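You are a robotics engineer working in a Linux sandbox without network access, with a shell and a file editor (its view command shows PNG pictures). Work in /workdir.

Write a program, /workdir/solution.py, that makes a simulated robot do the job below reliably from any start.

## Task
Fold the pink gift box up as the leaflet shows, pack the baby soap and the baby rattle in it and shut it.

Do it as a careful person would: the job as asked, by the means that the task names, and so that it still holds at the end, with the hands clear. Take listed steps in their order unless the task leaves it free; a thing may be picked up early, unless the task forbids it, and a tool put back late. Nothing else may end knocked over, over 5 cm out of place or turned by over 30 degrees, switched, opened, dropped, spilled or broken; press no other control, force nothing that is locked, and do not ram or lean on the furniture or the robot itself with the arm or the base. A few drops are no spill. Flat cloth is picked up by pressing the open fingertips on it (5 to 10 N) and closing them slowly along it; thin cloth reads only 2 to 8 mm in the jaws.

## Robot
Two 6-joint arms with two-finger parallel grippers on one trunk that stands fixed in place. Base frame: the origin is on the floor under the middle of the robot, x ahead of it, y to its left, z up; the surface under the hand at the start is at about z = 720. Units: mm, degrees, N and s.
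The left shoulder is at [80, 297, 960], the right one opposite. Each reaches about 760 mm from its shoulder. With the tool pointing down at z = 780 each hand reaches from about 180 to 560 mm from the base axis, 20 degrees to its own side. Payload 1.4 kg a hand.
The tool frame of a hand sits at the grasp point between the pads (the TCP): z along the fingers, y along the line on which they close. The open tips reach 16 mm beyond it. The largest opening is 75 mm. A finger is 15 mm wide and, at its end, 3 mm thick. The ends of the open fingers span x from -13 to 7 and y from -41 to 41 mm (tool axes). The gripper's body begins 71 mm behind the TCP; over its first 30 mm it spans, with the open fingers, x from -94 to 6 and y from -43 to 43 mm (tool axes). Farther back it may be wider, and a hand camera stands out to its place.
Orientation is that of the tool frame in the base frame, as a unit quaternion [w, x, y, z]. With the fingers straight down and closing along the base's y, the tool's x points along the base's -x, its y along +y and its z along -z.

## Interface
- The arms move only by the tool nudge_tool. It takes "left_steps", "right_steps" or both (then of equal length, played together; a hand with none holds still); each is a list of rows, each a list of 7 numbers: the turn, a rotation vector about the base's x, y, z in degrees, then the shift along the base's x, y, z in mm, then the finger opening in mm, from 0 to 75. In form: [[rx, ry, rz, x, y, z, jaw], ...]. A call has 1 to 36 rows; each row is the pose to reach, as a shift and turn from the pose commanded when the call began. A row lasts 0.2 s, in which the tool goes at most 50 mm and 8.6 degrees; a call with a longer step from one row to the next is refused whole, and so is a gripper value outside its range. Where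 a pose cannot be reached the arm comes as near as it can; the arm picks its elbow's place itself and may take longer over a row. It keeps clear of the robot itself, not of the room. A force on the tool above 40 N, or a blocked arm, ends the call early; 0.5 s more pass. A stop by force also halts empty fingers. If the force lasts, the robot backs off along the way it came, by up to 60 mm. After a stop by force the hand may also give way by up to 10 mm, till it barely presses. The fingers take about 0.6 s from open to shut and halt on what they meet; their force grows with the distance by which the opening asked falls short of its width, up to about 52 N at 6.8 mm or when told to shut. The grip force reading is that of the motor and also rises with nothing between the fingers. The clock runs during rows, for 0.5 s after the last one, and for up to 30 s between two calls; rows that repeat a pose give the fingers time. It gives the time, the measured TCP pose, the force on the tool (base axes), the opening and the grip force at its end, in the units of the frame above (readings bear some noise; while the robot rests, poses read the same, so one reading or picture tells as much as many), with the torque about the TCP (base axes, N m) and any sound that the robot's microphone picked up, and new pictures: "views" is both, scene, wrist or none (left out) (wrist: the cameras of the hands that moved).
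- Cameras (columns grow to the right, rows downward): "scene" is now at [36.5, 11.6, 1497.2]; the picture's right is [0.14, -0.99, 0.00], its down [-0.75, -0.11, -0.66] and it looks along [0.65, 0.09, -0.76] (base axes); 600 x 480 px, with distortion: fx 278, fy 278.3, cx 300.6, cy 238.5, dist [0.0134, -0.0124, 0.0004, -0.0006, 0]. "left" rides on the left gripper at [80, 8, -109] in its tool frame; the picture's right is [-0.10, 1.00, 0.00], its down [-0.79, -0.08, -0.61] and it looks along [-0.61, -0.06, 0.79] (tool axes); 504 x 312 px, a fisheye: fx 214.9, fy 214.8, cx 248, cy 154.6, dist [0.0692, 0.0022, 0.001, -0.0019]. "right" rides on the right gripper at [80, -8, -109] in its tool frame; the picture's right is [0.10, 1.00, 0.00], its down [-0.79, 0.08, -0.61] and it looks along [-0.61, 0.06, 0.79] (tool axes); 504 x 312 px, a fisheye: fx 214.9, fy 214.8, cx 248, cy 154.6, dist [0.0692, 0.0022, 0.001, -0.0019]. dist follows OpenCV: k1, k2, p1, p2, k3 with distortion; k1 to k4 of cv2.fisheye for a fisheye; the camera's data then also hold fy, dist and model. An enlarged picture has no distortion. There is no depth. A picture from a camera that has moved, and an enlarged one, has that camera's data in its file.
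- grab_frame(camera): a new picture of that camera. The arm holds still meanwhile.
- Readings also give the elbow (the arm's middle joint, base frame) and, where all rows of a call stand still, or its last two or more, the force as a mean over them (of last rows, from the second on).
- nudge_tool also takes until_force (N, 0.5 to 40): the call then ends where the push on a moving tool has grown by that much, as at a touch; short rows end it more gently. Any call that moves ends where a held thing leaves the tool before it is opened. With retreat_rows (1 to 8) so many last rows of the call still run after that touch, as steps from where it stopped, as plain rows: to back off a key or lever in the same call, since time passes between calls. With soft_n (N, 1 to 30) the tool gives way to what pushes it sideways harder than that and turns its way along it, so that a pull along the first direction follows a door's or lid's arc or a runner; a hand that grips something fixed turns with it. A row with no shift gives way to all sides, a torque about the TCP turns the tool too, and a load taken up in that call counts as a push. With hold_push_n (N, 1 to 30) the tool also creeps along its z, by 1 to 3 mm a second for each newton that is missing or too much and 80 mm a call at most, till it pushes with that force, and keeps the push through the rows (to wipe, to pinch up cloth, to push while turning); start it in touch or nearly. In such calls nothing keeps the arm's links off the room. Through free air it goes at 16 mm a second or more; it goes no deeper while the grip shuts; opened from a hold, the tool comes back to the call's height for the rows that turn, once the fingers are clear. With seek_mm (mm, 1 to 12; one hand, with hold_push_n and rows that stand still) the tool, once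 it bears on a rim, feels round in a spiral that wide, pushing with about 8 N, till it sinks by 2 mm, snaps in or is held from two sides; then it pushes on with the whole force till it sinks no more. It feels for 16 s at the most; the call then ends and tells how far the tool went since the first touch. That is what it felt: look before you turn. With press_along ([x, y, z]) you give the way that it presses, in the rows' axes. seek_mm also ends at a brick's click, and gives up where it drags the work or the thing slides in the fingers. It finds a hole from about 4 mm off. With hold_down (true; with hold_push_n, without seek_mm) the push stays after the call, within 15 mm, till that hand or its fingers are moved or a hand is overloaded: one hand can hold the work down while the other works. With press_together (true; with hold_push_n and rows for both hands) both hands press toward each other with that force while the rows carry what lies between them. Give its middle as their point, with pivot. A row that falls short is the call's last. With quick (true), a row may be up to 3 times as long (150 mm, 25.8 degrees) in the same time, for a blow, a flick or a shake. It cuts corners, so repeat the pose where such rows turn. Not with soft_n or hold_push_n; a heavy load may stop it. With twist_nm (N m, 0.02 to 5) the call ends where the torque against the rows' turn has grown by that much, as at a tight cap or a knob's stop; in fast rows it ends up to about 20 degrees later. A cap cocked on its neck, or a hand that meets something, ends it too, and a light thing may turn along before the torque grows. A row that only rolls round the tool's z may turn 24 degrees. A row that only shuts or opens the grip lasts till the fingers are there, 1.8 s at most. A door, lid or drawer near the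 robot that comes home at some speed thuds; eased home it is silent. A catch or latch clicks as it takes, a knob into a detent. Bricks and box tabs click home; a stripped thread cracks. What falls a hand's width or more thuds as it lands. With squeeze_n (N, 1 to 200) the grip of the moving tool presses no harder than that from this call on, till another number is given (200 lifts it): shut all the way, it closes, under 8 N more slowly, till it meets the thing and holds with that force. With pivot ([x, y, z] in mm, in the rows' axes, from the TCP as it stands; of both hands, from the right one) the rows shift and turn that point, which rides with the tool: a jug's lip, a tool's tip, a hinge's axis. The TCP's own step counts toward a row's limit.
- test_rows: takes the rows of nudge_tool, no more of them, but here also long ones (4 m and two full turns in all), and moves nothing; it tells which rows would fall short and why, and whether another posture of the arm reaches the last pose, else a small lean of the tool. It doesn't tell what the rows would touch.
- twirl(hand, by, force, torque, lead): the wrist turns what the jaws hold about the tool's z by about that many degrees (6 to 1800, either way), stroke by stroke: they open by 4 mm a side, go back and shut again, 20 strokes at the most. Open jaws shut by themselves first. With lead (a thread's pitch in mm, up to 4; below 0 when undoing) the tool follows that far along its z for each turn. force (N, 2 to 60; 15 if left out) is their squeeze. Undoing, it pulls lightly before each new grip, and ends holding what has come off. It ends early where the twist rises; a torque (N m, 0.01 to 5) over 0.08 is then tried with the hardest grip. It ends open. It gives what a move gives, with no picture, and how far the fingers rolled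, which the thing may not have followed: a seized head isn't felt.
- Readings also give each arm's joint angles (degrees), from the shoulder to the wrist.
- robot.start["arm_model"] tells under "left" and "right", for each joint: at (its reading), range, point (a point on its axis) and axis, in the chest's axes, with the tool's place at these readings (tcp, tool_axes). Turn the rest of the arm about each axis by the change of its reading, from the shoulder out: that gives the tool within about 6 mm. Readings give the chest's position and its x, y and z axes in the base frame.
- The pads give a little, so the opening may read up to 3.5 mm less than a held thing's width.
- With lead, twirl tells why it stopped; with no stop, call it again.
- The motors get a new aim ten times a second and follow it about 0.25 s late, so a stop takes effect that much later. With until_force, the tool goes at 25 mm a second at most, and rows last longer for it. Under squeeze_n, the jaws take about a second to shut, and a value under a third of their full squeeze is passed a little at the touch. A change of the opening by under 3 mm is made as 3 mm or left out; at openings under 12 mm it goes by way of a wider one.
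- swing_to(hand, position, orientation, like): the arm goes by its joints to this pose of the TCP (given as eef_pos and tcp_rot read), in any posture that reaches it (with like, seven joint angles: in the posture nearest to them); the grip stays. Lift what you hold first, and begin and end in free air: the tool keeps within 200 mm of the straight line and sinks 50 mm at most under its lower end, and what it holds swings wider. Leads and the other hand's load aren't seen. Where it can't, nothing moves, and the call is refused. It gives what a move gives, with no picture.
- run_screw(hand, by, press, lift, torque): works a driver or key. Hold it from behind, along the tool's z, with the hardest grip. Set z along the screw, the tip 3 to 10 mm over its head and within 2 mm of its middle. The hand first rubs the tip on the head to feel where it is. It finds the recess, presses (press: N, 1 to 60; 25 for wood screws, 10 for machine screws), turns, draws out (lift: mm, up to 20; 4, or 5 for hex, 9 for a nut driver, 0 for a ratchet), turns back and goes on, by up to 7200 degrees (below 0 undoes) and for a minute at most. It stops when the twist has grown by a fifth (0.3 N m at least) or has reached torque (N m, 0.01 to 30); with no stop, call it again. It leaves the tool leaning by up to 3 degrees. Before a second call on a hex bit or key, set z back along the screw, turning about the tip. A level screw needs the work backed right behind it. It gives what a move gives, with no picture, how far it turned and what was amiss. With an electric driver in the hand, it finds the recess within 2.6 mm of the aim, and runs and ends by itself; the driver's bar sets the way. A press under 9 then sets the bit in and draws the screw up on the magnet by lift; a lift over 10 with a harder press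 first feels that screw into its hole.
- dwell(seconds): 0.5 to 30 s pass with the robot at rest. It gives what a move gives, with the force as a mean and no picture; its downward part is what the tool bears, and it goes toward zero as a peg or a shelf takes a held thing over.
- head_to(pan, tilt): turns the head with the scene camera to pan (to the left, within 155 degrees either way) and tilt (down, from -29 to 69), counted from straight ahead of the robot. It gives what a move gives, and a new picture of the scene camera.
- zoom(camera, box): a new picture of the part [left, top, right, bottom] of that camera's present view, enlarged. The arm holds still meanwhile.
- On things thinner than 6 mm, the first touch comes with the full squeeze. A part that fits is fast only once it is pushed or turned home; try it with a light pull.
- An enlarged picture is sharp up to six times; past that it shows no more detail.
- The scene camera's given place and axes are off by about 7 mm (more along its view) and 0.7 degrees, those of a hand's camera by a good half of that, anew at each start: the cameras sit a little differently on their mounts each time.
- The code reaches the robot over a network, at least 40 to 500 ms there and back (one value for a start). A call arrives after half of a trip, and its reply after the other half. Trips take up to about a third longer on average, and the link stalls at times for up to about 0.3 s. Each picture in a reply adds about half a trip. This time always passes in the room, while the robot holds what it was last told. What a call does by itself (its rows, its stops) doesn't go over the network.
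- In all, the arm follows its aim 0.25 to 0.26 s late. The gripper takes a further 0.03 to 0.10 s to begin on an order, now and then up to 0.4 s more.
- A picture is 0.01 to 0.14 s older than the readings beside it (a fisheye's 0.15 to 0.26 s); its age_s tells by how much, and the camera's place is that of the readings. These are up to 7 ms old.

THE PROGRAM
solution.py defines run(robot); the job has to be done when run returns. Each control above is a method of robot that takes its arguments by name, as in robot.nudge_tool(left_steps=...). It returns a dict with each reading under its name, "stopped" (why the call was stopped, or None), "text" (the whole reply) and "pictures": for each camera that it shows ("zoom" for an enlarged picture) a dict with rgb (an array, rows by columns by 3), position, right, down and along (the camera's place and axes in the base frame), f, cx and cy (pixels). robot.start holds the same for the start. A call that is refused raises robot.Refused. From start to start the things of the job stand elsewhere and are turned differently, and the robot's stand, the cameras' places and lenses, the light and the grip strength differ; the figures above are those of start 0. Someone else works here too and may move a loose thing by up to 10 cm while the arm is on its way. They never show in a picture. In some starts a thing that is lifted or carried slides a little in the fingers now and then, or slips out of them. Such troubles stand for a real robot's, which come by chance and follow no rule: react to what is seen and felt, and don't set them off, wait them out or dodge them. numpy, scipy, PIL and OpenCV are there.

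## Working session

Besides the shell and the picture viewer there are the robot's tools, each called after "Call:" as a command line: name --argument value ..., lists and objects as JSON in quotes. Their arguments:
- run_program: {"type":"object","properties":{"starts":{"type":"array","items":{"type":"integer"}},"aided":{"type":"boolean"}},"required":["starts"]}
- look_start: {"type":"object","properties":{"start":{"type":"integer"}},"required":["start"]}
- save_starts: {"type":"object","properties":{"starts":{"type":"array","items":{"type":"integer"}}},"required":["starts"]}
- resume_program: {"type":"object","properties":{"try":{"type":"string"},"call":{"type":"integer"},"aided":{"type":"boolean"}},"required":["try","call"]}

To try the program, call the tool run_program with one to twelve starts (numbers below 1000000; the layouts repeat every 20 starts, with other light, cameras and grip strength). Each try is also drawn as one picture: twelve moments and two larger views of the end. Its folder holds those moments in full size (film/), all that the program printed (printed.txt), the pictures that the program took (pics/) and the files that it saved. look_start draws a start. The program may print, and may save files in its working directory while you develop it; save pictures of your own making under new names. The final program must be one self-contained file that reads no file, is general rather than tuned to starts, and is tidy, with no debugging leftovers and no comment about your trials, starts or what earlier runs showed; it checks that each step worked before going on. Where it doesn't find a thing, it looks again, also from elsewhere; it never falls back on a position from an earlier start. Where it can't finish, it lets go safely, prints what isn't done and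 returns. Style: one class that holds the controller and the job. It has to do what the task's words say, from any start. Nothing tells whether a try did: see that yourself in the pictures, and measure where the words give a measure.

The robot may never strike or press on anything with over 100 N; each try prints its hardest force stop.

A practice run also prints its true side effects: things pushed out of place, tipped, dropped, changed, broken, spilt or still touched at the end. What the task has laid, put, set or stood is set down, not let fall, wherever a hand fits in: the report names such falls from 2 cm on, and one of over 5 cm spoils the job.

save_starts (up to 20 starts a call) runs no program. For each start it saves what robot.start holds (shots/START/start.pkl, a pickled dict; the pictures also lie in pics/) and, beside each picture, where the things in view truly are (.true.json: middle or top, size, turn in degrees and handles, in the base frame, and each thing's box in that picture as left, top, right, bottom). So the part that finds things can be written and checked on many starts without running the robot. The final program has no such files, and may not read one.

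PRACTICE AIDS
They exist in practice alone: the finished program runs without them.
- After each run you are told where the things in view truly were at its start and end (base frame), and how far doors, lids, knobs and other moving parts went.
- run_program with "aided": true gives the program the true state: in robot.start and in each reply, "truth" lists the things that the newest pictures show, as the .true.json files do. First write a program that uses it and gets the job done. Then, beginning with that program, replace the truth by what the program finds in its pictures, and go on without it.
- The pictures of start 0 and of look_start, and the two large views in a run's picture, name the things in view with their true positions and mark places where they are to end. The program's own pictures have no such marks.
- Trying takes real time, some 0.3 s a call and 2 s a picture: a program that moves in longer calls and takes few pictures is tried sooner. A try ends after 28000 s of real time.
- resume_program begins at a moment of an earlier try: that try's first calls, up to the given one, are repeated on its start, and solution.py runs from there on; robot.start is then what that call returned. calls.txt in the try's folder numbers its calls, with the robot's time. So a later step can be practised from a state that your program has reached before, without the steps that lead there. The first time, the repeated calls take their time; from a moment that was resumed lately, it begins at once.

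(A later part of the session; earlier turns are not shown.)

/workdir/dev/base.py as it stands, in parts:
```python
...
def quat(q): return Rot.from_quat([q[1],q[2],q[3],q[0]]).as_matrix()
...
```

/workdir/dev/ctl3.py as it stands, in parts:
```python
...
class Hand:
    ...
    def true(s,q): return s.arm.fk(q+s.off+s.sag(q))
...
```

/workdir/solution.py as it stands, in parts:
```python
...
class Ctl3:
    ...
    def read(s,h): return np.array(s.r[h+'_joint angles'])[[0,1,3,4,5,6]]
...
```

Call:
resume_program --try "040_start0" --call 251 --aided true

```text
start 0: the program ran to its end; ended at 734 s after 24 calls; force stops 0; side effects: none; picture: runs/041_start0/film.png
truly, at the start (base frame, mm): pink gift box middle [429.0, 115.0, 721.0], turned 178.0 degrees; baby soap middle [547.0, 313.0, 729.0], turned 113.0 degrees; pink gift box inside top [429.0, 113.0, 723.0], turned 178.0 degrees; baby rattle middle [533.0, -309.0, 729.0], turned 130.0 degrees; pink gift box inner wall middle [434.0, 268.0, 721.0], turned to -0.0 degrees (shut 90.0, open 0.0); pink gift box wall top middle [433.0, 238.0, 721.0], turned to -0.0 degrees (shut 90.0, open 0.0); pink gift box front wall middle [432.0, 208.0, 721.0], turned to -0.0 degrees (shut 90.0, open 0.0); pink gift box right front ear middle [319.0, 211.0, 721.0], turned to -0.0 degrees (shut 90.0, open 0.0); pink gift box left front ear middle [545.0, 204.0, 721.0], turned to -0.0 degrees (shut 90.0, open 0.0); pink gift box right side middle [316.0, 119.0, 721.0], turned to -0.0 degrees (shut 90.0, open 0.0); pink gift box left side middle [542.0, 112.0, 721.0], turned to -0.0 degrees (shut 90.0, open 0.0); pink gift box back wall middle [426.0, 22.0, 721.0], turned to -0.0 degrees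 (shut 90.0, open 0.0); pink gift box right back ear middle [313.0, 26.0, 721.0], turned to 0.0 degrees (shut 90.0, open 0.0); pink gift box left back ear middle [539.0, 19.0, 721.0], turned to 0.0 degrees (shut 90.0, open 0.0); pink gift box lid middle [423.0, -66.0, 721.0], turned to -0.0 degrees (shut 90.0, open 0.0); pink gift box right lid wing middle [321.0, -66.0, 721.0], turned to 0.0 degrees (shut 90.0, open 0.0)
truly, at the end (base frame, mm): pink gift box middle [361.0, 53.0, 722.0], turned 177.0 degrees; baby soap middle [547.0, 313.0, 729.0], turned 113.0 degrees; pink gift box inside top [361.0, 51.0, 723.0], turned 177.0 degrees; baby rattle middle [533.0, -309.0, 729.0], turned 130.0 degrees; pink gift box wall top middle [364.0, 117.0, 775.0], turned to 83.6 degrees (shut 90.0, open 0.0); pink gift box front wall middle [365.0, 120.0, 748.0], turned to 89.5 degrees (shut 90.0, open 0.0); pink gift box inner wall middle [364.0, 113.0, 749.0], turned to 95.6 degrees (shut 90.0, open 0.0); pink gift box lid middle [361.0, 46.0, 771.0], turned to 95.2 degrees (shut 90.0, open 0.0); pink gift box lid flap middle [364.0, 108.0, 746.0], turned to 84.5 degrees (shut 90.0, open 0.0); pink gift box right front ear middle [307.0, 119.0, 748.0], turned to 89.6 degrees (shut 90.0, open 0.0); pink gift box back wall middle [358.0, -14.0, 748.0], turned to 87.8 degrees (shut 90.0, open 0.0); pink gift box left back ear middle [415.0, -13.0, 748.0], turned to 89.5 degrees (shut 90.0, open 0.0); pink gift box right back ear middle [301.0, -7.0, 748.0], turned to 89.5 degrees (shut 90.0, open 0.0); pink gift box left lid wing middle [442.0, 44.0, 751.0], turned to 94.1 degrees (shut 90.0, open 0.0); pink gift box right lid wing middle [280.0, 52.0, 751.0], turned to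 91.8 degrees (shut 90.0, open 0.0); pink gift box left side middle [448.0, 49.0, 748.0], turned to 90.0 degrees (shut 90.0, open 0.0)
truly, parts that move: pink gift box inner wall turns from 90 (shut) to 0 (open) degrees: -0 at the start, -0 to 97.4 on the way, 95.6 at the end; pink gift box wall top turns from 90 (shut) to 0 (open) degrees: -0 at the start, -0 to 83.8 on the way, 83.6 at the end; pink gift box front wall turns from 90 (shut) to 0 (open) degrees: -0 at the start, -0 to 90.5 on the way, 89.5 at the end; pink gift box right front ear turns from 90 (shut) to 0 (open) degrees: -0 at the start, -0 to 89.6 on the way, 89.6 at the end; pink gift box left front ear turns from 90 (shut) to 0 (open) degrees: -0 at the start, -0 to -0 on the way, -0 at the end; pink gift box right side turns from 90 (shut) to 0 (open) degrees: -0 at the start, -0 to 89.8 on the way, 89.8 at the end; pink gift box left side turns from 90 (shut) to 0 (open) degrees: -0 at the start, -0 to 90 on the way, 90 at the end; pink gift box back wall turns from 90 (shut) to 0 (open) degrees: -0 at the start, -0.1 to 90.5 on the way, 87.8 at the end
start 0  [361  53] 177  
r0 8.80653083171541
63 1 [-2.3 -4.3 96.2] [-2.7 61.7 58.3] j 74.9 0.1 F [4 3 0] [361  53] 177  lid=59.5
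pinned 2 [ 0.8 -6.2 95.3] [-0.1 59.9 57.5] j 74.9 0.1 F [-4 -3  3] [361  53] 177  
ready 3 [  6.2 -73.6 101.3] [  6.1 -71.  106.1] j 4.3 0.0 F [0 0 2] [361  53] 177  lid=60.1 front=89.5
('f', 75) 4 [  2.2 -65.8  88.5] [  2.2 -63.2  93.3] j 4.3 0.1 F [1 1 2] [361  53] 177  lid=60.9 flap=77.9
 4 [ 0.2 -5.6 94.3] [-0.6 60.9 57.4] j 74.9 0.1 F [-3 -4  5] [361  53] 177  
('f', 90) 5 [  3.3 -56.6  80.7] [  3.3 -54.   85.6] j 4.3 0.2 F [-1  3  3] [361  53] 177  lid=61.5 flap=95.7
 5 [ 0.  -6.1 94.8] [-0.8 60.5 57.9] j 74.9 0.0 F [-4 -5  7] [361  53] 177  
('f', 104) 6 [  9.7 -47.5  72. ] [  9.6 -45.1  76.6] j 3.9 0.1 F [0 2 3] [361  53] 177  lid=60.4 flap=114.9 back=90.5
 6 [ 1.  -6.3 94.5] [ 0.2 60.3 57.7] j 74.9 0.1 F [-2 -7 12] [361  53] 177  
('down', 66) 7 [  2.7 -48.9  63.7] [  2.8 -46.5  68.2] j 3.9 0.0 F [-4  0  2] [361  53] 177  lid=65.2 flap=116.0
 7 [ -0.5 -10.   89.1] [-0.8 59.4 58. ] j 74.9 0.1 F [-3 -9 18] [361  53] 177  
('down', 72) 8 [  2.4 -48.   57.5] [  2.4 -45.9  61.7] j 3.5 0.1 F [-4  2  4] [361  53] 177  lid=71.2 flap=119.0
 8 [ -0.3 -13.5  81.4] [-0.6 58.7 57.6] j 74.9 0.0 F [-3 -8 20] [361  53] 177  
in 9 [ -0.9 -13.3  76.8] [-1.2 60.  56.4] j 74.9 0.1 F [-3 -3 10] [361  53] 177  lid=74.3 flap=98.9 back=89.9 earBL=89.6 earBR=89.6
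90 10 [ -2.  -16.6  55.3] [-2.6 59.5 55.9] j 74.9 0.0 F [-3 -2 13] [361  53] 177  lid=93.0 flap=86.8 back=87.6
press 11 [ -2.7 -17.1  51.9] [-3.2 58.9 56.2] j 74.9 0.0 F [-2 -3 21] [361  53] 177  lid=95.2 flap=84.6 back=87.9 wingR=91.8
off 12 [ -1.5 -18.9 124.7] [ -1.5  57.2 124.5] j 74.9 0.1 F [-2  0 -2] [361  53] 177  
wait 12  [361  53] 177  
wait 12  [361  53] 177  
wait 12  [361  53] 177  
wait 12  [361  53] 177
```

```bash
cd /workdir; python3 dev/mont.py 041 4 480
```

```text
/workdir/runs/041_start0 8
```

View /workdir/pics/m.png

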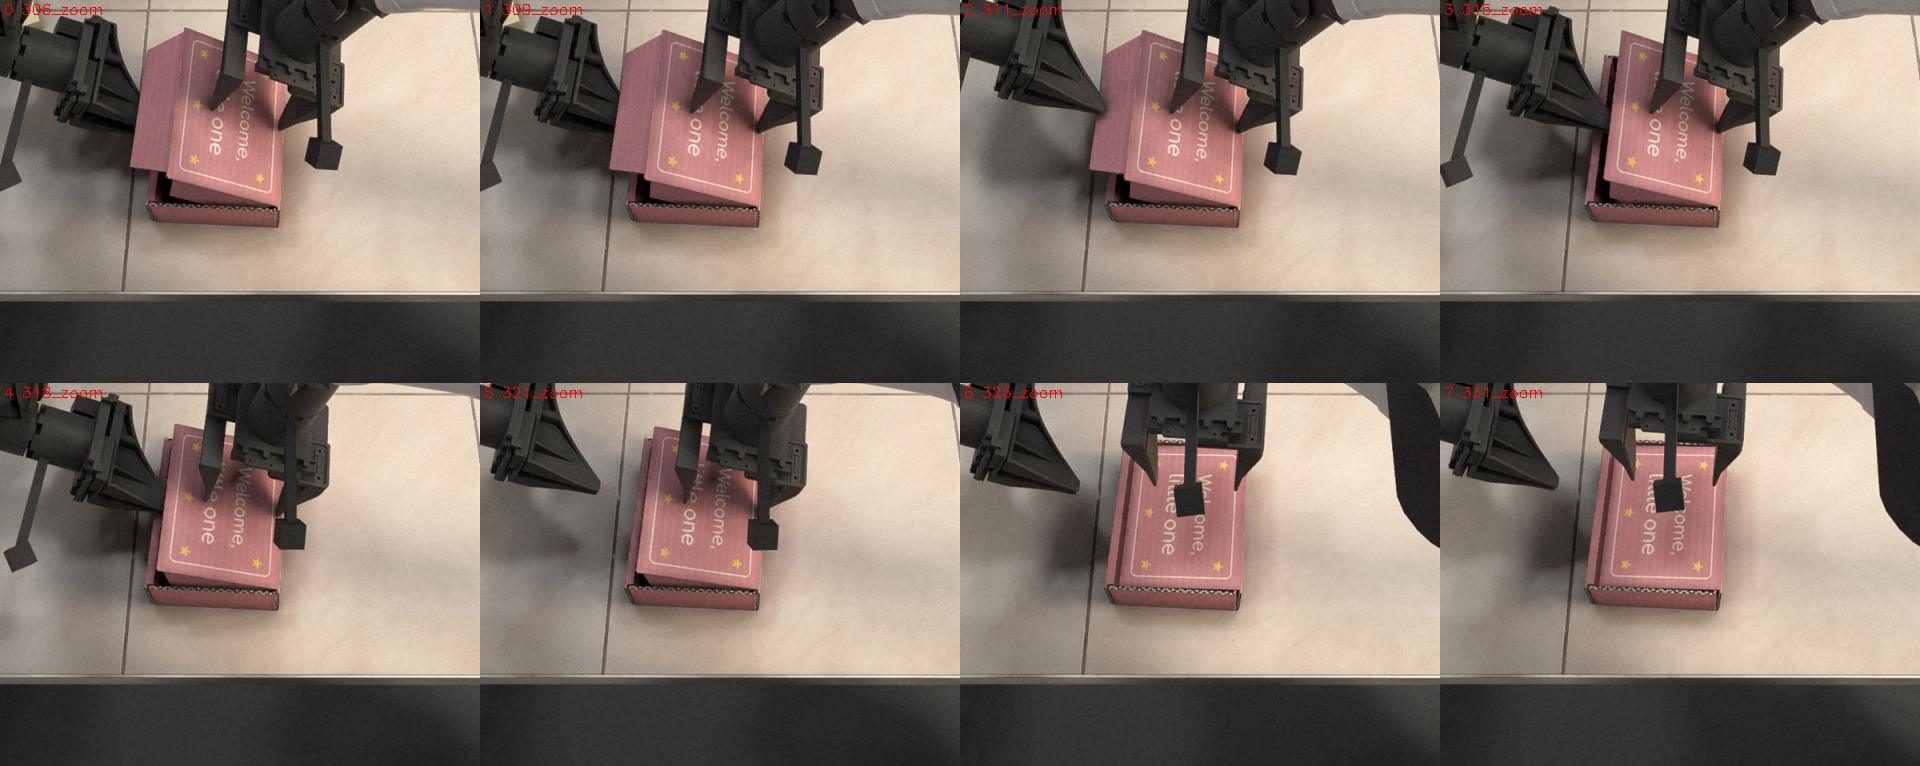

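```bash
cd /workdir; wc -l dev/t*.py dev/e*.py; cat dev/tips.py; cat dev/t9.py dev/t10.py dev/t11.py; cat dev/e12.py dev/e14.py dev/e15.py
```

```text
   18 dev/t1.py
   14 dev/t10.py
   18 dev/t11.py
   11 dev/t2.py
   18 dev/t3.py
   27 dev/t4.py
   21 dev/t5.py
   11 dev/t6.py
   13 dev/t7.py
   12 dev/t8.py
   13 dev/t9.py
   17 dev/tips.py
   18 dev/e1.py
    8 dev/e10.py
    8 dev/e11.py
   15 dev/e12.py
   14 dev/e13.py
   19 dev/e14.py
   12 dev/e15.py
    9 dev/e16.py
    8 dev/e17.py
   19 dev/e18.py
   11 dev/e19.py
   31 dev/e2.py
    6 dev/e20.py
   28 dev/e3.py
   37 dev/e4.py
   16 dev/e5.py
   33 dev/e6.py
    5 dev/e7.py
   10 dev/e8.py
   12 dev/e9.py
  512 total
def find_tips(c):
    """ends of the two open fingers in an enlarged hand picture"""
    V=cv2.GaussianBlur(c['rgb'].max(2).astype(np.float32),(0,0),.8); h,w=V.shape; out=[]
    lo=np.percentile(V,5); hi=np.percentile(V[:h//4],50)
    n,lab,st,_=cv2.connectedComponentsWithStats(cv2.morphologyEx((V<(lo+hi)/2).astype(np.uint8),cv2.MORPH_OPEN,np.ones((3,3),np.uint8)))
    for k in np.argsort(-st[1:,4])[:2]+1:
        ys,xs=np.nonzero(lab==k); top=ys.min(); m=ys<=top+c['f']/150
        out.append((xs[m].mean(),top-.5+(1-min(1,(ys==top).sum()/max(1,(ys==top+1).sum())))))
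    return np.array(sorted(out))
def ray(c,uv):
    d=np.c_[(uv[:,0]-c['cx'])/c['f'],(uv[:,1]-c['cy'])/c['f'],np.ones(len(uv))]
    return d/np.linalg.norm(d,axis=1)[:,None]
def mount(c,p,R,opening=74.9):
    Rm=R.T@cam_axes(c); d=ray(c,find_tips(c))@Rm.T
    T=np.array([[6.3,-opening/2-2.15,15.3],[6.3,opening/2+2.15,15.3]])
    A=[np.eye(3)-np.outer(x,x) for x in d]
    return Rm,np.linalg.solve(A[0]+A[1],A[0]@T[0]+A[1]@T[1]),R.T@(c['position']-p)
import pickle,numpy as np,cv2,sys
sys.path.insert(0,'dev'); from mont import mont
exec(open('dev/base.py').read())
ims=[]
for k in range(20):
    S=pickle.load(open(f'shots/{k}/start.pkl','rb')); c=S['pictures']['scene']
    ys=np.arange(550,-550,-2.75); xs=np.arange(800,100,-2.75)
    P=np.stack([*np.meshgrid(xs,ys,indexing='ij'),np.full((len(xs),len(ys)),720.)],-1)
    uv=project(c,P).astype(np.float32); im=cv2.remap(c['rgb'][...,::-1],uv[...,0],uv[...,1],cv2.INTER_CUBIC)
    for x in (240,390,540): cv2.line(im,(0,int((800-x)/2.75)),(400,int((800-x)/2.75)),(255,0,0),1)
    cv2.line(im,(200,0),(200,300),(255,0,0),1)
    ims.append(im)
mont(ims,4,400,labels=range(20))
import sys,pickle; sys.path.insert(0,'/workdir')
exec(open('/workdir/dev/base.py').read()); exec(open('/workdir/dev/ctl3.py').read())
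st=pickle.load(open('/workdir/shots/0/start.pkl','rb'))
L=pickle.load(open(sys.argv[1]+'/log.pkl','rb'))
H=Hand('left',st); prev=None
for i,(c,r) in enumerate(L):
    q=np.array(r['left_joint angles'])[[0,1,3,4,5,6]]; qd,qc=c['left']
    if prev is not None and r['left_ft_force'][2]>8:
        p,R,P,A=H.arm.fk(q,True); J=np.r_[np.cross(A,p+R@TIP-P).T/1000,A.T]
        W=np.linalg.solve(J.T,STIFF*np.radians(qc-q))
        sg=np.clip((q-prev)*2,-1,1)
        W2=np.linalg.solve(J.T,STIFF*np.radians(qc-q-BAND*sg))
        print(i+1,'read',r['left_ft_force'],'K',-W[:3],'Kf',-W2[:3],'dq',q-prev,'q-qd',q-qd)
    prev=q
import pickle,numpy as np
G={}; exec(open('solution.py').read(),G); globals().update(G)
S=pickle.load(open('shots/0/start.pkl','rb'))
class F: pass
s=Job8.__new__(Job8); s.Rb=Rz(180); s.tb=np.array([375,40,720.])
H=Hand('right',S)
for pitch in (-30,-15,0,15,30):
    o=[]
    for b in (40,50,60,70,80,88):
        q=H.arm.at; best=None
        for lam in range(20,-60,-3):
            P,u,n=lidchain(b,0,90-b-lam,122.8,22); w=s.yz(P,lam,2.4,m=-1); R=w.R@Ry(pitch); p=w.p+w.R@TIP-R@TIP
            try: q=H.solve(p,R,q)
            except RuntimeError: break
            if abs(q[3])>84: break
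            best=lam
        o.append(best)
    print(pitch,o)
def run(robot):
    s=Job5(robot)
    try: job(s,robot)
    finally: s.dump()
def job(s,robot):
    s.keep(robot.head_to(pan=0,tilt=62)); s.fly('right',s.park('right'))
    s.drag('left',(0,0),(375,40),180,Rz(180)@DOWN)
    s.fold('left',(0,-123.2),(0,-1),54.5,-1,['top','inner'],stages=1); s.go('left',[s.H['left'].way.but(UP*70)],v=15)
    for sx,name in ((1,'sideR'),(-1,'sideL')): s.fold('left',(86.5*sx,-45),(sx,0),53.3,sx,[name],end=162,hold=6)
    s.hold('left',(20,-86),Rx(20)@frame([0,-1,0],-UP),j=4,N=18)
    s.fork('right',1,1,-1); s.fork('right',-1,1,1); s.unhold('left'); s.fly('left',s.park('left'))
    s.hold('right',(0,200),frame([0,-1,0],-UP))
    s.fork('left',1,-1,-1); s.fork('left',-1,-1,1); s.unhold('right'); s.fly('right',s.park('right')); s.fly('left',s.park('left')); s.snap(); s.st('ears')
    s.hold('right',(11,22),Rz(14)@frame([-1,0,0],-UP)@Ry(28),j=4,N=20); s.st('holder','right')
    s.push_over('left'); s.roll_over('left'); s.unhold('right'); s.fly('right',s.park('right')); s.fly('left',s.park('left')); s.snap(); s.st('end')
def run(robot):
    s=Job6(robot)
    try: job(s,robot)
    finally: s.dump()
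def job(s,robot):
    resume(s); h='left'; s.st('start',h)
    def two(I,zo,F,dj=0):
        d=np.array(I)-(-68.2,zo); return s.yz((-68.2,zo),np.degrees(np.arctan2(d[1],d[0])),np.linalg.norm(d),F=F,dj=dj,at=0)
    s.go(h,[two((-27,43),34,(3,-5)),two((-30,26),26,(3,-6))]); s.st('135',h)
    s.go(h,[two((-34,20),20,(3,-3))]*2); s.st('150',h)
    s.go(h,[two((-45,20),20,(2,0))]*2); s.st('160',h)
    for P,F in ((12,16),(16,24),(20,30)):
        s.go(h,[two((-58,22),22,(1,0),-9)]*5,squeeze_n=P); s.st(('180',P),h)
        s.go(h,[two((-58,18),18,(1,-F*.6),-9)]*2); s.st('down',h)
        s.go(h,[two((-58,14),14,(1,-F),-9)]*2); s.st('down',h)
        s.go(h,[two((-58,12),12,(1,0),-9)]*2); s.st('unload',h)
        s.go(h,[two((-53,10),10,(0,0),4)]*2); s.st('open',h)
        s.go(h,[two((-53,22),22,(0,0),4)]*2); s.st('up',h)
    s.go(h,[two((-53,10),10,(0,0),4).but(UP*80)],v=15); s.st('away',h)
def run(robot):
    s=Job6(robot)
    try: job(s,robot)
    finally: s.dump()
def job(s,robot):
    def rest(tag): s.fly('right',s.park('right')); s.fly('left',s.park('left')); s.snap(); s.st(tag)
    resume(s); s.st('start'); s.unhold('right'); rest('front')
    for sx,name in ((1,'wingR'),(-1,'wingL')): s.fold('right',(82*sx,195),(sx,0),45.3,-sx,[name],end=160,hold=5,amin=49,Mmax=10)
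    s.fold('right',(0,242.6),(0,1),43.6,1,['flap'],goal=50); rest('wings')
    s.fold('right',(0,242.6),(0,1),43.6,1,['flap'],end=172,hold=8,amin=49,Mmax=12); rest('flap')
    s.clamp('left'); s.lift_lid('right'); s.raise_back('right'); s.unclamp('left')
    s.backstop('left'); s.shut('right'); s.unhold('left'); rest('end')
```

```bash
cd /workdir; python3 - <<'EOF'
import pickle,json,glob,numpy as np
for i in range(20):
    S=pickle.load(open(f'shots/{i}/start.pkl','rb'))
    T=json.load(open(glob.glob(f'shots/{i}/pics/*scene*.true.json')[0]))
    T=T if isinstance(T,list) else T.get('things',T)
    d={t['name']:t for t in T}
    b=d['pink gift box']
    print(i,b['centre'],b['yaw'],b.get('size'),[ (k,d[k]['centre'],d[k]['yaw'],d[k].get('size')) for k in('baby soap','baby rattle') if k in d], S['chest position'] if 'chest position' in S else '', [k for k in d if not k.startswith('pink') and not k.startswith('baby')])
print([k for k in S]); print({k:(v if k!='rgb' else v.shape) for k,v in S['pictures']['left'].items()})
print(d['baby rattle'])
EOF
for d in runs/00[2-9]* runs/01[0-3]*; do python3 - $d <<'EOF'
import sys,pickle,os,collections
d=sys.argv[1]
if os.path.exists(d+'/pics.pkl'):
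    P=pickle.load(open(d+'/pics.pkl','rb')); print(d,collections.Counter(p['cam'] for p in P))
EOF
done
```

```text
0 [429.0, 115.0, 721.0] 178.0 [173.0, 133.0, 3.0] [('baby soap', [547.0, 313.0, 729.0], 113.0, [50.0, 76.0, 19.0]), ('baby rattle', [533.0, -309.0, 729.0], 130.0, [52.0, 106.0, 18.0])] [0.1, 0.0, 959.9] []
1 [366.0, -107.0, 721.0] 146.0 [173.0, 133.0, 3.0] [('baby soap', [492.0, 147.0, 729.0], -176.0, [50.0, 76.0, 19.0]), ('baby rattle', [459.0, -365.0, 729.0], -48.0, [52.0, 106.0, 18.0])] [-0.3, 0.0, 960.0] ['right pink door pivot pin', 'screwdriver', 'loose right pink cabinet door']
2 [329.0, 20.0, 721.0] 140.0 [173.0, 133.0, 3.0] [('baby soap', [467.0, 253.0, 729.0], -118.0, [50.0, 76.0, 19.0]), ('baby rattle', [515.0, -290.0, 729.0], -117.0, [52.0, 106.0, 18.0])] [-0.1, 0.1, 960.0] []
3 [440.0, 99.0, 721.0] -179.0 [173.0, 133.0, 3.0] [('baby soap', [569.0, 346.0, 729.0], -48.0, [50.0, 76.0, 19.0]), ('baby rattle', [534.0, -269.0, 729.0], -54.0, [52.0, 106.0, 18.0])] [-0.1, -0.1, 959.9] []
4 [277.0, -57.0, 721.0] 143.0 [173.0, 133.0, 3.0] [('baby soap', [494.0, 169.0, 729.0], 52.0, [50.0, 76.0, 19.0]), ('baby rattle', [413.0, -407.0, 729.0], 72.0, [52.0, 106.0, 18.0])] [-0.0, 0.0, 959.9] ['right pink door handle screw', 'right pink door pivot pin', 'screwdriver', 'loose right pink cabinet door', 'gift box leaflet']
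5 [320.0, 15.0, 721.0] 177.0 [173.0, 133.0, 3.0] [('baby soap', [537.0, 290.0, 729.0], -20.0, [50.0, 76.0, 19.0]), ('baby rattle', [499.0, -276.0, 729.0], -74.0, [52.0, 106.0, 18.0])] [0.0, -0.0, 960.1] ['right pink door pivot pin', 'cabinet top panel', 'screwdriver', 'loose right pink cabinet door']
6 [310.0, -97.0, 721.0] 147.0 [173.0, 133.0, 3.0] [('baby soap', [534.0, 178.0, 729.0], -88.0, [50.0, 76.0, 19.0]), ('baby rattle', [501.0, -343.0, 729.0], 97.0, [52.0, 106.0, 18.0])] [0.1, 0.2, 959.9] ['right pink door pivot pin']
7 [302.0, 32.0, 721.0] -158.0 [173.0, 133.0, 3.0] [('baby soap', [493.0, 285.0, 729.0], -11.0, [50.0, 76.0, 19.0]), ('baby rattle', [470.0, -316.0, 729.0], -69.0, [52.0, 106.0, 18.0])] [0.2, -0.0, 960.0] ['right pink door pivot pin']
8 [301.0, 37.0, 721.0] 159.0 [173.0, 133.0, 3.0] [('baby soap', [496.0, 259.0, 729.0], 179.0, [50.0, 76.0, 19.0]), ('baby rattle', [519.0, -275.0, 729.0], 177.0, [52.0, 106.0, 18.0])] [0.1, 0.2, 960.0] ['screwdriver']
9 [388.0, 127.0, 721.0] 155.0 [173.0, 133.0, 3.0] [('baby soap', [602.0, 291.0, 729.0], -119.0, [50.0, 76.0, 19.0]), ('baby rattle', [578.0, -238.0, 729.0], 117.0, [52.0, 106.0, 18.0])] [0.0, 0.0, 959.9] ['cabinet top panel', 'screwdriver']
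10 [317.0, -33.0, 721.0] 154.0 [173.0, 133.0, 3.0] [('baby soap', [483.0, 182.0, 729.0], -50.0, [50.0, 76.0, 19.0]), ('baby rattle', [501.0, -366.0, 729.0], 30.0, [52.0, 106.0, 18.0])] [0.1, -0.0, 960.0] ['right pink door pivot pin', 'gift box leaflet', 'screwdriver']
11 [388.0, -67.0, 721.0] -165.0 [173.0, 133.0, 3.0] [('baby soap', [601.0, 162.0, 729.0], -83.0, [50.0, 76.0, 19.0]), ('baby rattle', [565.0, -427.0, 729.0], 126.0, [52.0, 106.0, 18.0])] [0.1, -0.1, 959.8] []
12 [295.0, 79.0, 721.0] 164.0 [173.0, 133.0, 3.0] [('baby soap', [489.0, 280.0, 729.0], -173.0, [50.0, 76.0, 19.0]), ('baby rattle', [484.0, -260.0, 729.0], 157.0, [52.0, 106.0, 18.0])] [0.0, -0.0, 960.1] ['right pink door pivot pin', 'screwdriver', 'loose right pink cabinet door', 'cabinet top panel', 'loose left teal cabinet door']
13 [467.0, -39.0, 721.0] 151.0 [173.0, 133.0, 3.0] [('baby soap', [633.0, 181.0, 729.0], 73.0, [50.0, 76.0, 19.0]), ('baby rattle', [644.0, -381.0, 729.0], 114.0, [52.0, 106.0, 18.0])] [-0.1, 0.3, 960.1] ['loose right pink cabinet door', 'screwdriver']
14 [388.0, -97.0, 721.0] -147.0 [173.0, 133.0, 3.0] [('baby soap', [516.0, 106.0, 729.0], 102.0, [50.0, 76.0, 19.0]), ('baby rattle', [541.0, -440.0, 729.0], 20.0, [52.0, 106.0, 18.0])] [-0.2, 0.2, 959.9] ['right pink door pivot pin', 'loose right pink cabinet door', 'screwdriver', 'cabinet top panel', 'loose left teal cabinet door', 'loose right teal cabinet door', 'loose left pink cabinet door']
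15 [365.0, 31.0, 721.0] -155.0 [173.0, 133.0, 3.0] [('baby soap', [562.0, 244.0, 729.0], -156.0, [50.0, 76.0, 19.0]), ('baby rattle', [603.0, -325.0, 729.0], 7.0, [52.0, 106.0, 18.0])] [0.1, -0.2, 960.1] ['right pink door pivot pin', 'cabinet top panel', 'screwdriver', 'loose right pink cabinet door']
16 [306.0, 33.0, 721.0] 162.0 [173.0, 133.0, 3.0] [('baby soap', [462.0, 365.0, 729.0], -127.0, [50.0, 76.0, 19.0]), ('baby rattle', [489.0, -197.0, 729.0], 134.0, [52.0, 106.0, 18.0])] [-0.0, -0.2, 959.9] ['cabinet top panel', 'screwdriver']
17 [393.0, 119.0, 721.0] 165.0 [173.0, 133.0, 3.0] [('baby soap', [528.0, 335.0, 729.0], -124.0, [50.0, 76.0, 19.0]), ('baby rattle', [525.0, -255.0, 729.0], -16.0, [52.0, 106.0, 18.0])] [-0.3, -0.0, 959.9] ['cabinet top panel']
18 [348.0, -11.0, 721.0] 142.0 [173.0, 133.0, 3.0] [('baby soap', [473.0, 218.0, 729.0], -17.0, [50.0, 76.0, 19.0]), ('baby rattle', [481.0, -349.0, 729.0], -93.0, [52.0, 106.0, 18.0])] [-0.0, -0.0, 960.2] ['right pink door pivot pin', 'screwdriver', 'cabinet top panel', 'loose right pink cabinet door']
19 [283.0, -50.0, 721.0] -154.0 [173.0, 133.0, 3.0] [('baby soap', [483.0, 104.0, 729.0], -37.0, [50.0, 76.0, 19.0]), ('baby rattle', [494.0, -437.0, 729.0], 141.0, [52.0, 106.0, 18.0])] [0.1, 0.1, 960.0] ['right pink door handle screw', 'right pink door pivot pin', 'loose right pink cabinet door', 'screwdriver']
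['stopped', 'text', 'time_s', 'left_eef_pos', 'left_tcp_rot', 'left_ft_force', 'left_wrist_torque', 'left_opening', 'left_finger_force', 'left_joint angles', 'left_elbow', 'right_eef_pos', 'right_tcp_rot', 'right_ft_force', 'right_wrist_torque', 'right_opening', 'right_finger_force', 'right_joint angles', 'right_elbow', 'chest position', 'chest axes', 'head pan, tilt', 'pictures', 'arm_model']
{'position': array([ 302.8,  454.7, 1040.7]), 'right': array([0.091 , 0.9959, 0.0094]), 'down': array([ 0.7845, -0.0775,  0.6153]), 'along': array([ 0.6135, -0.0486, -0.7882]), 'f': 214.9, 'cx': 248.0, 'cy': 154.6, 'fy': 214.8, 'dist': array([ 0.0692,  0.0022,  0.001 , -0.0019]), 'model': 'fisheye', 'age_s': 0.209, 'rgb': (312, 504, 3)}
{'name': 'baby rattle', 'centre': [494.0, -437.0, 729.0], 'size': [52.0, 106.0, 18.0], 'yaw': 141.0, 'tilt': 0, 'foot_top_z': [720.0, 738.0], 'box': [372, 192, 389, 208]}
runs/003_start0 Counter({'zoom': 14, 'left': 4, 'scene': 1})
runs/005_start0 Counter({'zoom': 8, 'scene': 1})
runs/006_start0 Counter({'zoom': 4, 'scene': 1})
runs/008_start0 Counter({'scene': 5, 'zoom': 4, 'left': 4, 'right': 4})
runs/009_start0 Counter({'scene': 3, 'zoom': 2})
runs/010_start0 Counter({'zoom': 3, 'left': 3, 'scene': 1})
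runs/012_start0 Counter({'left': 3, 'zoom': 2, 'scene': 1})
runs/013_start0 Counter({'scene': 1, 'left': 1})Traceback (most recent call last):
  File "<stdin>", line 4, in <module>
    self.update(iterable, **kwds)
    ~~~~~~~~~~~^^^^^^^^^^^^^^^^^^
    _count_elements(self, iterable)
    ~~~~~~~~~~~~~~~^^^^^^^^^^^^^^^^
  File "<stdin>", line 4, in <genexpr>
KeyError: 'cam'
Traceback (most recent call last):
  File "<stdin>", line 4, in <module>
  File "<stdin>", line 4, in <genexpr>
KeyError: 'cam'
```

```bash
cd /workdir; python3 - <<'EOF'
import pickle,json,glob,numpy as np
np.set_printoptions(precision=3,suppress=True,linewidth=200)
exec(open('dev/base.py').read())
for i in range(0,20,2):
    S=pickle.load(open(f'shots/{i}/start.pkl','rb'))
    c=S['pictures']; R=quat(S['left_tcp_rot']); p=np.array(S['left_eef_pos'])
    print(i,[(k,c[k]['f'],c[k]['cx'],c[k]['cy'],c[k]['rgb'].shape[:2]) for k in c],R.T@(c['left']['position']-p),c['scene']['position'],S['head pan, tilt'])
EOF
cat dev/e3.py dev/t3.py dev/t4.py dev/t5.py; grep -l "grab\|zoom" runs/00[2-7]*/solution.py
```

```text
0 [('scene', 278.0, 300.6, 238.5, (480, 600)), ('right', 214.9, 248.0, 154.6, (312, 504)), ('left', 214.9, 248.0, 154.6, (312, 504))] [  78.8    7.2 -109.1] [  36.5   11.6 1497.2] [8.0, 49.1]
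2 [('scene', 266.5, 300.6, 238.5, (480, 600)), ('right', 214.9, 248.0, 154.6, (312, 504)), ('left', 214.9, 248.0, 154.6, (312, 504))] [  79.2    7.5 -109.1] [  17.9    7.8 1476.8] [7.0, 64.8]
4 [('scene', 314.0, 300.6, 238.5, (480, 600)), ('right', 214.9, 248.0, 154.6, (312, 504)), ('left', 214.9, 248.0, 154.6, (312, 504))] [  79.3    6.2 -108.1] [  14.5  -14.9 1475.1] [-13.9, 66.4]
6 [('scene', 273.1, 300.6, 238.5, (480, 600)), ('right', 214.9, 248.0, 154.6, (312, 504)), ('left', 214.9, 248.0, 154.6, (312, 504))] [  81.3    7.1 -109.3] [  20.2  -15.2 1479.8] [-12.9, 62.2]
8 [('scene', 246.4, 300.6, 238.5, (480, 600)), ('right', 214.9, 248.0, 154.6, (312, 504)), ('left', 214.9, 248.0, 154.6, (312, 504))] [  80.7    6.7 -109.3] [  19.5   -0.2 1477.7] [-0.1, 64.0]
10 [('scene', 250.5, 300.6, 238.5, (480, 600)), ('right', 214.9, 248.0, 154.6, (312, 504)), ('left', 214.9, 248.0, 154.6, (312, 504))] [  80.8    8.6 -109.1] [  11.2  -21.3 1474.2] [-20.4, 67.2]
12 [('scene', 317.1, 300.6, 238.5, (480, 600)), ('right', 214.9, 248.0, 154.6, (312, 504)), ('left', 214.9, 248.0, 154.6, (312, 504))] [  81.5    7.2 -109. ] [  12.9    0.9 1472.6] [0.9, 68.8]
14 [('scene', 318.2, 300.6, 238.5, (480, 600)), ('right', 214.9, 248.0, 154.6, (312, 504)), ('left', 214.9, 248.0, 154.6, (312, 504))] [  78.9    7.7 -109.4] [  12.   -18.4 1474. ] [-17.6, 67.4]
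16 [('scene', 290.8, 300.6, 238.5, (480, 600)), ('right', 214.9, 248.0, 154.6, (312, 504)), ('left', 214.9, 248.0, 154.6, (312, 504))] [  79.1    8.2 -108.9] [  18.5   12.7 1477.9] [11.2, 63.8]
18 [('scene', 282.5, 300.6, 238.5, (480, 600)), ('right', 214.9, 248.0, 154.6, (312, 504)), ('left', 214.9, 248.0, 154.6, (312, 504))] [  80.1    8.9 -109.3] [  19.7  -13.2 1479. ] [-11.4, 62.9]
def run(robot):
    s=Ctl2(robot); rng=np.random.default_rng(1)
    s.H['left'].off=np.array([-0.07,-1.38,1.19,-1.22,0.04,0.15]); s.H['right'].off=np.array([1.23,-1.0,1.2,-2.15,2.56,0])
    s.play({'left':s.line('left',[([380,300,950],DOWN,75)]),'right':s.line('right',[([300,-350,950],DOWN,75)])})
    s.keep(robot.head_to(pan=10,tilt=60)); c=s.pics[-1]
    p=np.array([400,150,1000.]); d=p-c['position']; d/=np.linalg.norm(d)
    z=np.cross(d,[0,0,1]); z/=np.linalg.norm(z); z=rv(d*0)@z
    for k,j in ((0,0),(1,75),(1,0)):
        best=None
        for a in range(-60,61,10):
            zz=rv(d*a)@z
            for sg in (1,-1):
                R=np.c_[np.cross(sg*d,zz),sg*d,zz] if k==0 else np.c_[sg*d,np.cross(zz,sg*d),zz]
                q,e=s.H['left'].solve(p,R,np.array([20,30,90,0,60,0.])); rg=s.H['left'].arm.rng
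                m=np.minimum(q-rg[:,0],rg[:,1]-q).min()-e-abs(a)*.2
                if best is None or m>best[0]: best=m,R,q,a,sg
        print(best[0],best[2:]); R=best[1]
        s.play({'left':s.joints('left',p,R,j,best[2])}); s.r=robot.dwell(seconds=.6); s.show('g','left')
        pp,RR=s.pose('left'); u,v=project(c,pp-RR[:,2]*70); s.zoom('scene',[u-85,v-68,u+85,v+68],'grip')
        u,v=project(c,pp-RR[:,2]*10); s.zoom('scene',[u-30,v-24,u+30,v+24],'grip')
    s.play({'left':s.joints('left',[420,120,830],Rz(-30)@DOWN,75)}); s.r=robot.dwell(seconds=.6)
    s.zoom('left',[170,100,330,200],'tips'); s.go('left',j=0,hold=5); s.zoom('left',[200,100,300,162],'tips')
    h='left'; p=np.array([420,120,830.])
    for k in range(16):
        L=[40,15,5,2][k//4]; d=rng.normal(size=3); d*=L/np.linalg.norm(d); p=p+d
        s.go(h,p,v=8); s.show(L,h)
        if k%8==0: s.r=robot.dwell(seconds=5); s.show('dw',h)
    s.dump()
for f in ('base','model','fit0'): exec(open(f'dev/{f}.py').read())
import sys; sys.path.insert(0,'dev'); from mont import mont
out={}
for run in ('004_start0','004_start3'):
    PP=pickle.load(open(f'runs/{run}/pics.pkl','rb')); AM=PP.pop()
    T=[t for c in PP for t in (c['truth'] or []) if t['name']=='pink gift box'][0]
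    Rb,tb=Rz(T['yaw']),np.array([*T['centre'][:2],720.])
    for c in PP:
        if c['tag']=='cal': h=c['cam']
        if c['tag'] not in('cal','calz'): continue
        cb=cam_in(c,Rb,tb); R0=cam_axes(cb)
        Rc,pc,i=fit_cam(c,R0,cb['position'],radii=(30,20,14,10,6,4,3,2))
        st=c['state']; p=np.array(st[h+'_eef_pos']);R=quat(st[h+'_tcp_rot']); q=np.array(st[h+'_joint angles'])[[0,1,3,4,5,6]]
        A=Arm(AM[h]); pf,Rf=A.fk(q); qc,_=A.ik(*c['cmd'][h],q)
        pt=Rb@(Rc@R0.T@((p-tb)@Rb-cb['position'])+pc)+tb
        out.setdefault((run,h),[]).append(dict(q=q,qc=qc,p=p,R=R,Rc=Rb@Rc,pc=Rb@pc+tb,c={k:v for k,v in c.items() if k!='rgb'},i=i,AM=AM[h]))
        if run[-1]=='0': print(h[0],c['tag'],'q',q,'q-qc',q-qc,'fk',pf-p,'drot',R.T@Rb@tov(Rc@R0.T),'dtcp',pt-p,i['n'],round(i['rms'],2))
pickle.dump(out,open('dev/cal.pkl','wb'))
for f in ('base','model','fit0'): exec(open(f'dev/{f}.py').read())
from scipy.optimize import least_squares
np.set_printoptions(precision=2)
D=pickle.load(open('dev/cal.pkl','rb'))
for key,L in D.items():
    A=Arm(L[0]['AM']); 
    def res(x,mode,show=False):
        r=[];E=[]
        for d in L:
            q=d['q']; pf,Rf,P,Ax=A.fk(q,True)
            Rm=d['R'].T@cam_axes(d['c']); pm=d['R'].T@(d['c']['position']-d['p'])
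            g=np.array([np.cross(pf-Rf@[44,0,90]-P[i],[0,0,-1])@Ax[i] for i in range(6)])/np.array([1,400,400,100,100,100])
            dq=x[:6].copy()
            if mode>=1: dq+=x[15:21]*g
            if mode>=2 and key[1]=='right': dq+=x[21:27]*np.clip((d['qc']-q)/[.3,1,.8,.6,.6,.4],-1,1)
            p,R=A.fk(q+dq); p=p+d['p']-pf; R=R@Rf.T@d['R']
            Rc=R@Rm@rv(x[9:12]); pc=p+R@(pm+x[6:9])
            pc=pc+[x[12],x[13],0]; Rc=Rz(x[14])@Rc; pc=Rz(x[14])@(pc-[430,100,0])+[430,100,0]
            er=np.radians(tov(d['Rc'].T@Rc)); ep=d['Rc'].T@(pc-d['pc'])
            C=d['i']['cov']*4+np.diag([.1]*3+[4e-6]*3)
            r+=list(np.linalg.cholesky(np.linalg.inv(C)).T@np.r_[ep,er])
            E.append(np.r_[(pc-Rc@Rm.T@pm)-(d['pc']-d['Rc']@Rm.T@pm),np.degrees(er)])
        if show: print('   rms tcp/rot',np.sqrt((np.array(E)**2).mean(0)))
        return np.r_[r,x/np.array([2]*6+[3]*3+[.4]*3+[.3]*2+[.3]+[1]*6+[.5]*6)]
    for mode in (0,1,2):
        o=least_squares(res,np.zeros(27),args=(mode,),loss='soft_l1')
        x=o.x;print(key,mode,round(o.cost),'dq',x[:6],'cam',x[6:12],'g',x[15:21],'b',x[21:]); res(x,mode,True)
for f in ('base','ctl'): exec(open(f'dev/{f}.py').read())
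import sys; sys.path.insert(0,'dev'); from mont import mont
PP=pickle.load(open('runs/005_start0/pics.pkl','rb')); st=pickle.load(open('shots/0/start.pkl','rb'))
H=Hand('left',st); H.off=np.array([-0.07,-1.38,1.19,-1.22,0.04,0.15])
ims=[]
for k,c in enumerate(PP[1:7]):
    if k in (4,): continue
    p,R=H.true(np.array(c['state']['left_joint angles'])[[0,1,3,4,5,6]])
    S=2.2 if k%2==0 else 7; n=500
    a=(np.arange(n)-n/2)/S; b=(np.arange(n)-n)/S+30
    A,B=np.meshgrid(a,b); 
    W=p+(A[...,None]-(20 if k==0 else 0))*R[:,0 if k<2 else 1]+B[...,None]*R[:,2]
    uv=project(c,W).astype(np.float32); im=cv2.remap(c['rgb'],uv[...,0],uv[...,1],cv2.INTER_CUBIC)[...,::-1]
    im=(255*(im/255.)**.6).astype(np.uint8).copy()
    st_=20 if S<3 else 10
    for v in range(-200,200,st_):
        u=int((v+(20 if k==0 else 0))*S+n/2); cv2.line(im,(u,0),(u,n),(255,200,0) if v else (0,0,255),1) if v%(2*st_)==0 else 0; cv2.putText(im,str(v),(u-10,n-3),0,.33,(255,0,0))
        u=int((v-30)*S+n); cv2.line(im,(0,u),(n,u),(255,200,0) if v else (0,0,255),1) if v%(2*st_)==0 else 0; cv2.putText(im,str(v),(0,u),0,.33,(255,0,0))
    ims.append(im)
ims.append(PP[7]['rgb'][...,::-1])
mont([ims[i] for i in (0,1,5,2,3,4)],3,500)
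runs/002_start0/solution.py
runs/003_start0/solution.py
runs/004_start0/solution.py
runs/004_start3/solution.py
runs/005_start0/solution.py
runs/006_start0/solution.py
runs/007_start9/solution.py
```

```bash
cd /workdir; python3 dev/t9.py
```

```text
(no output)
```

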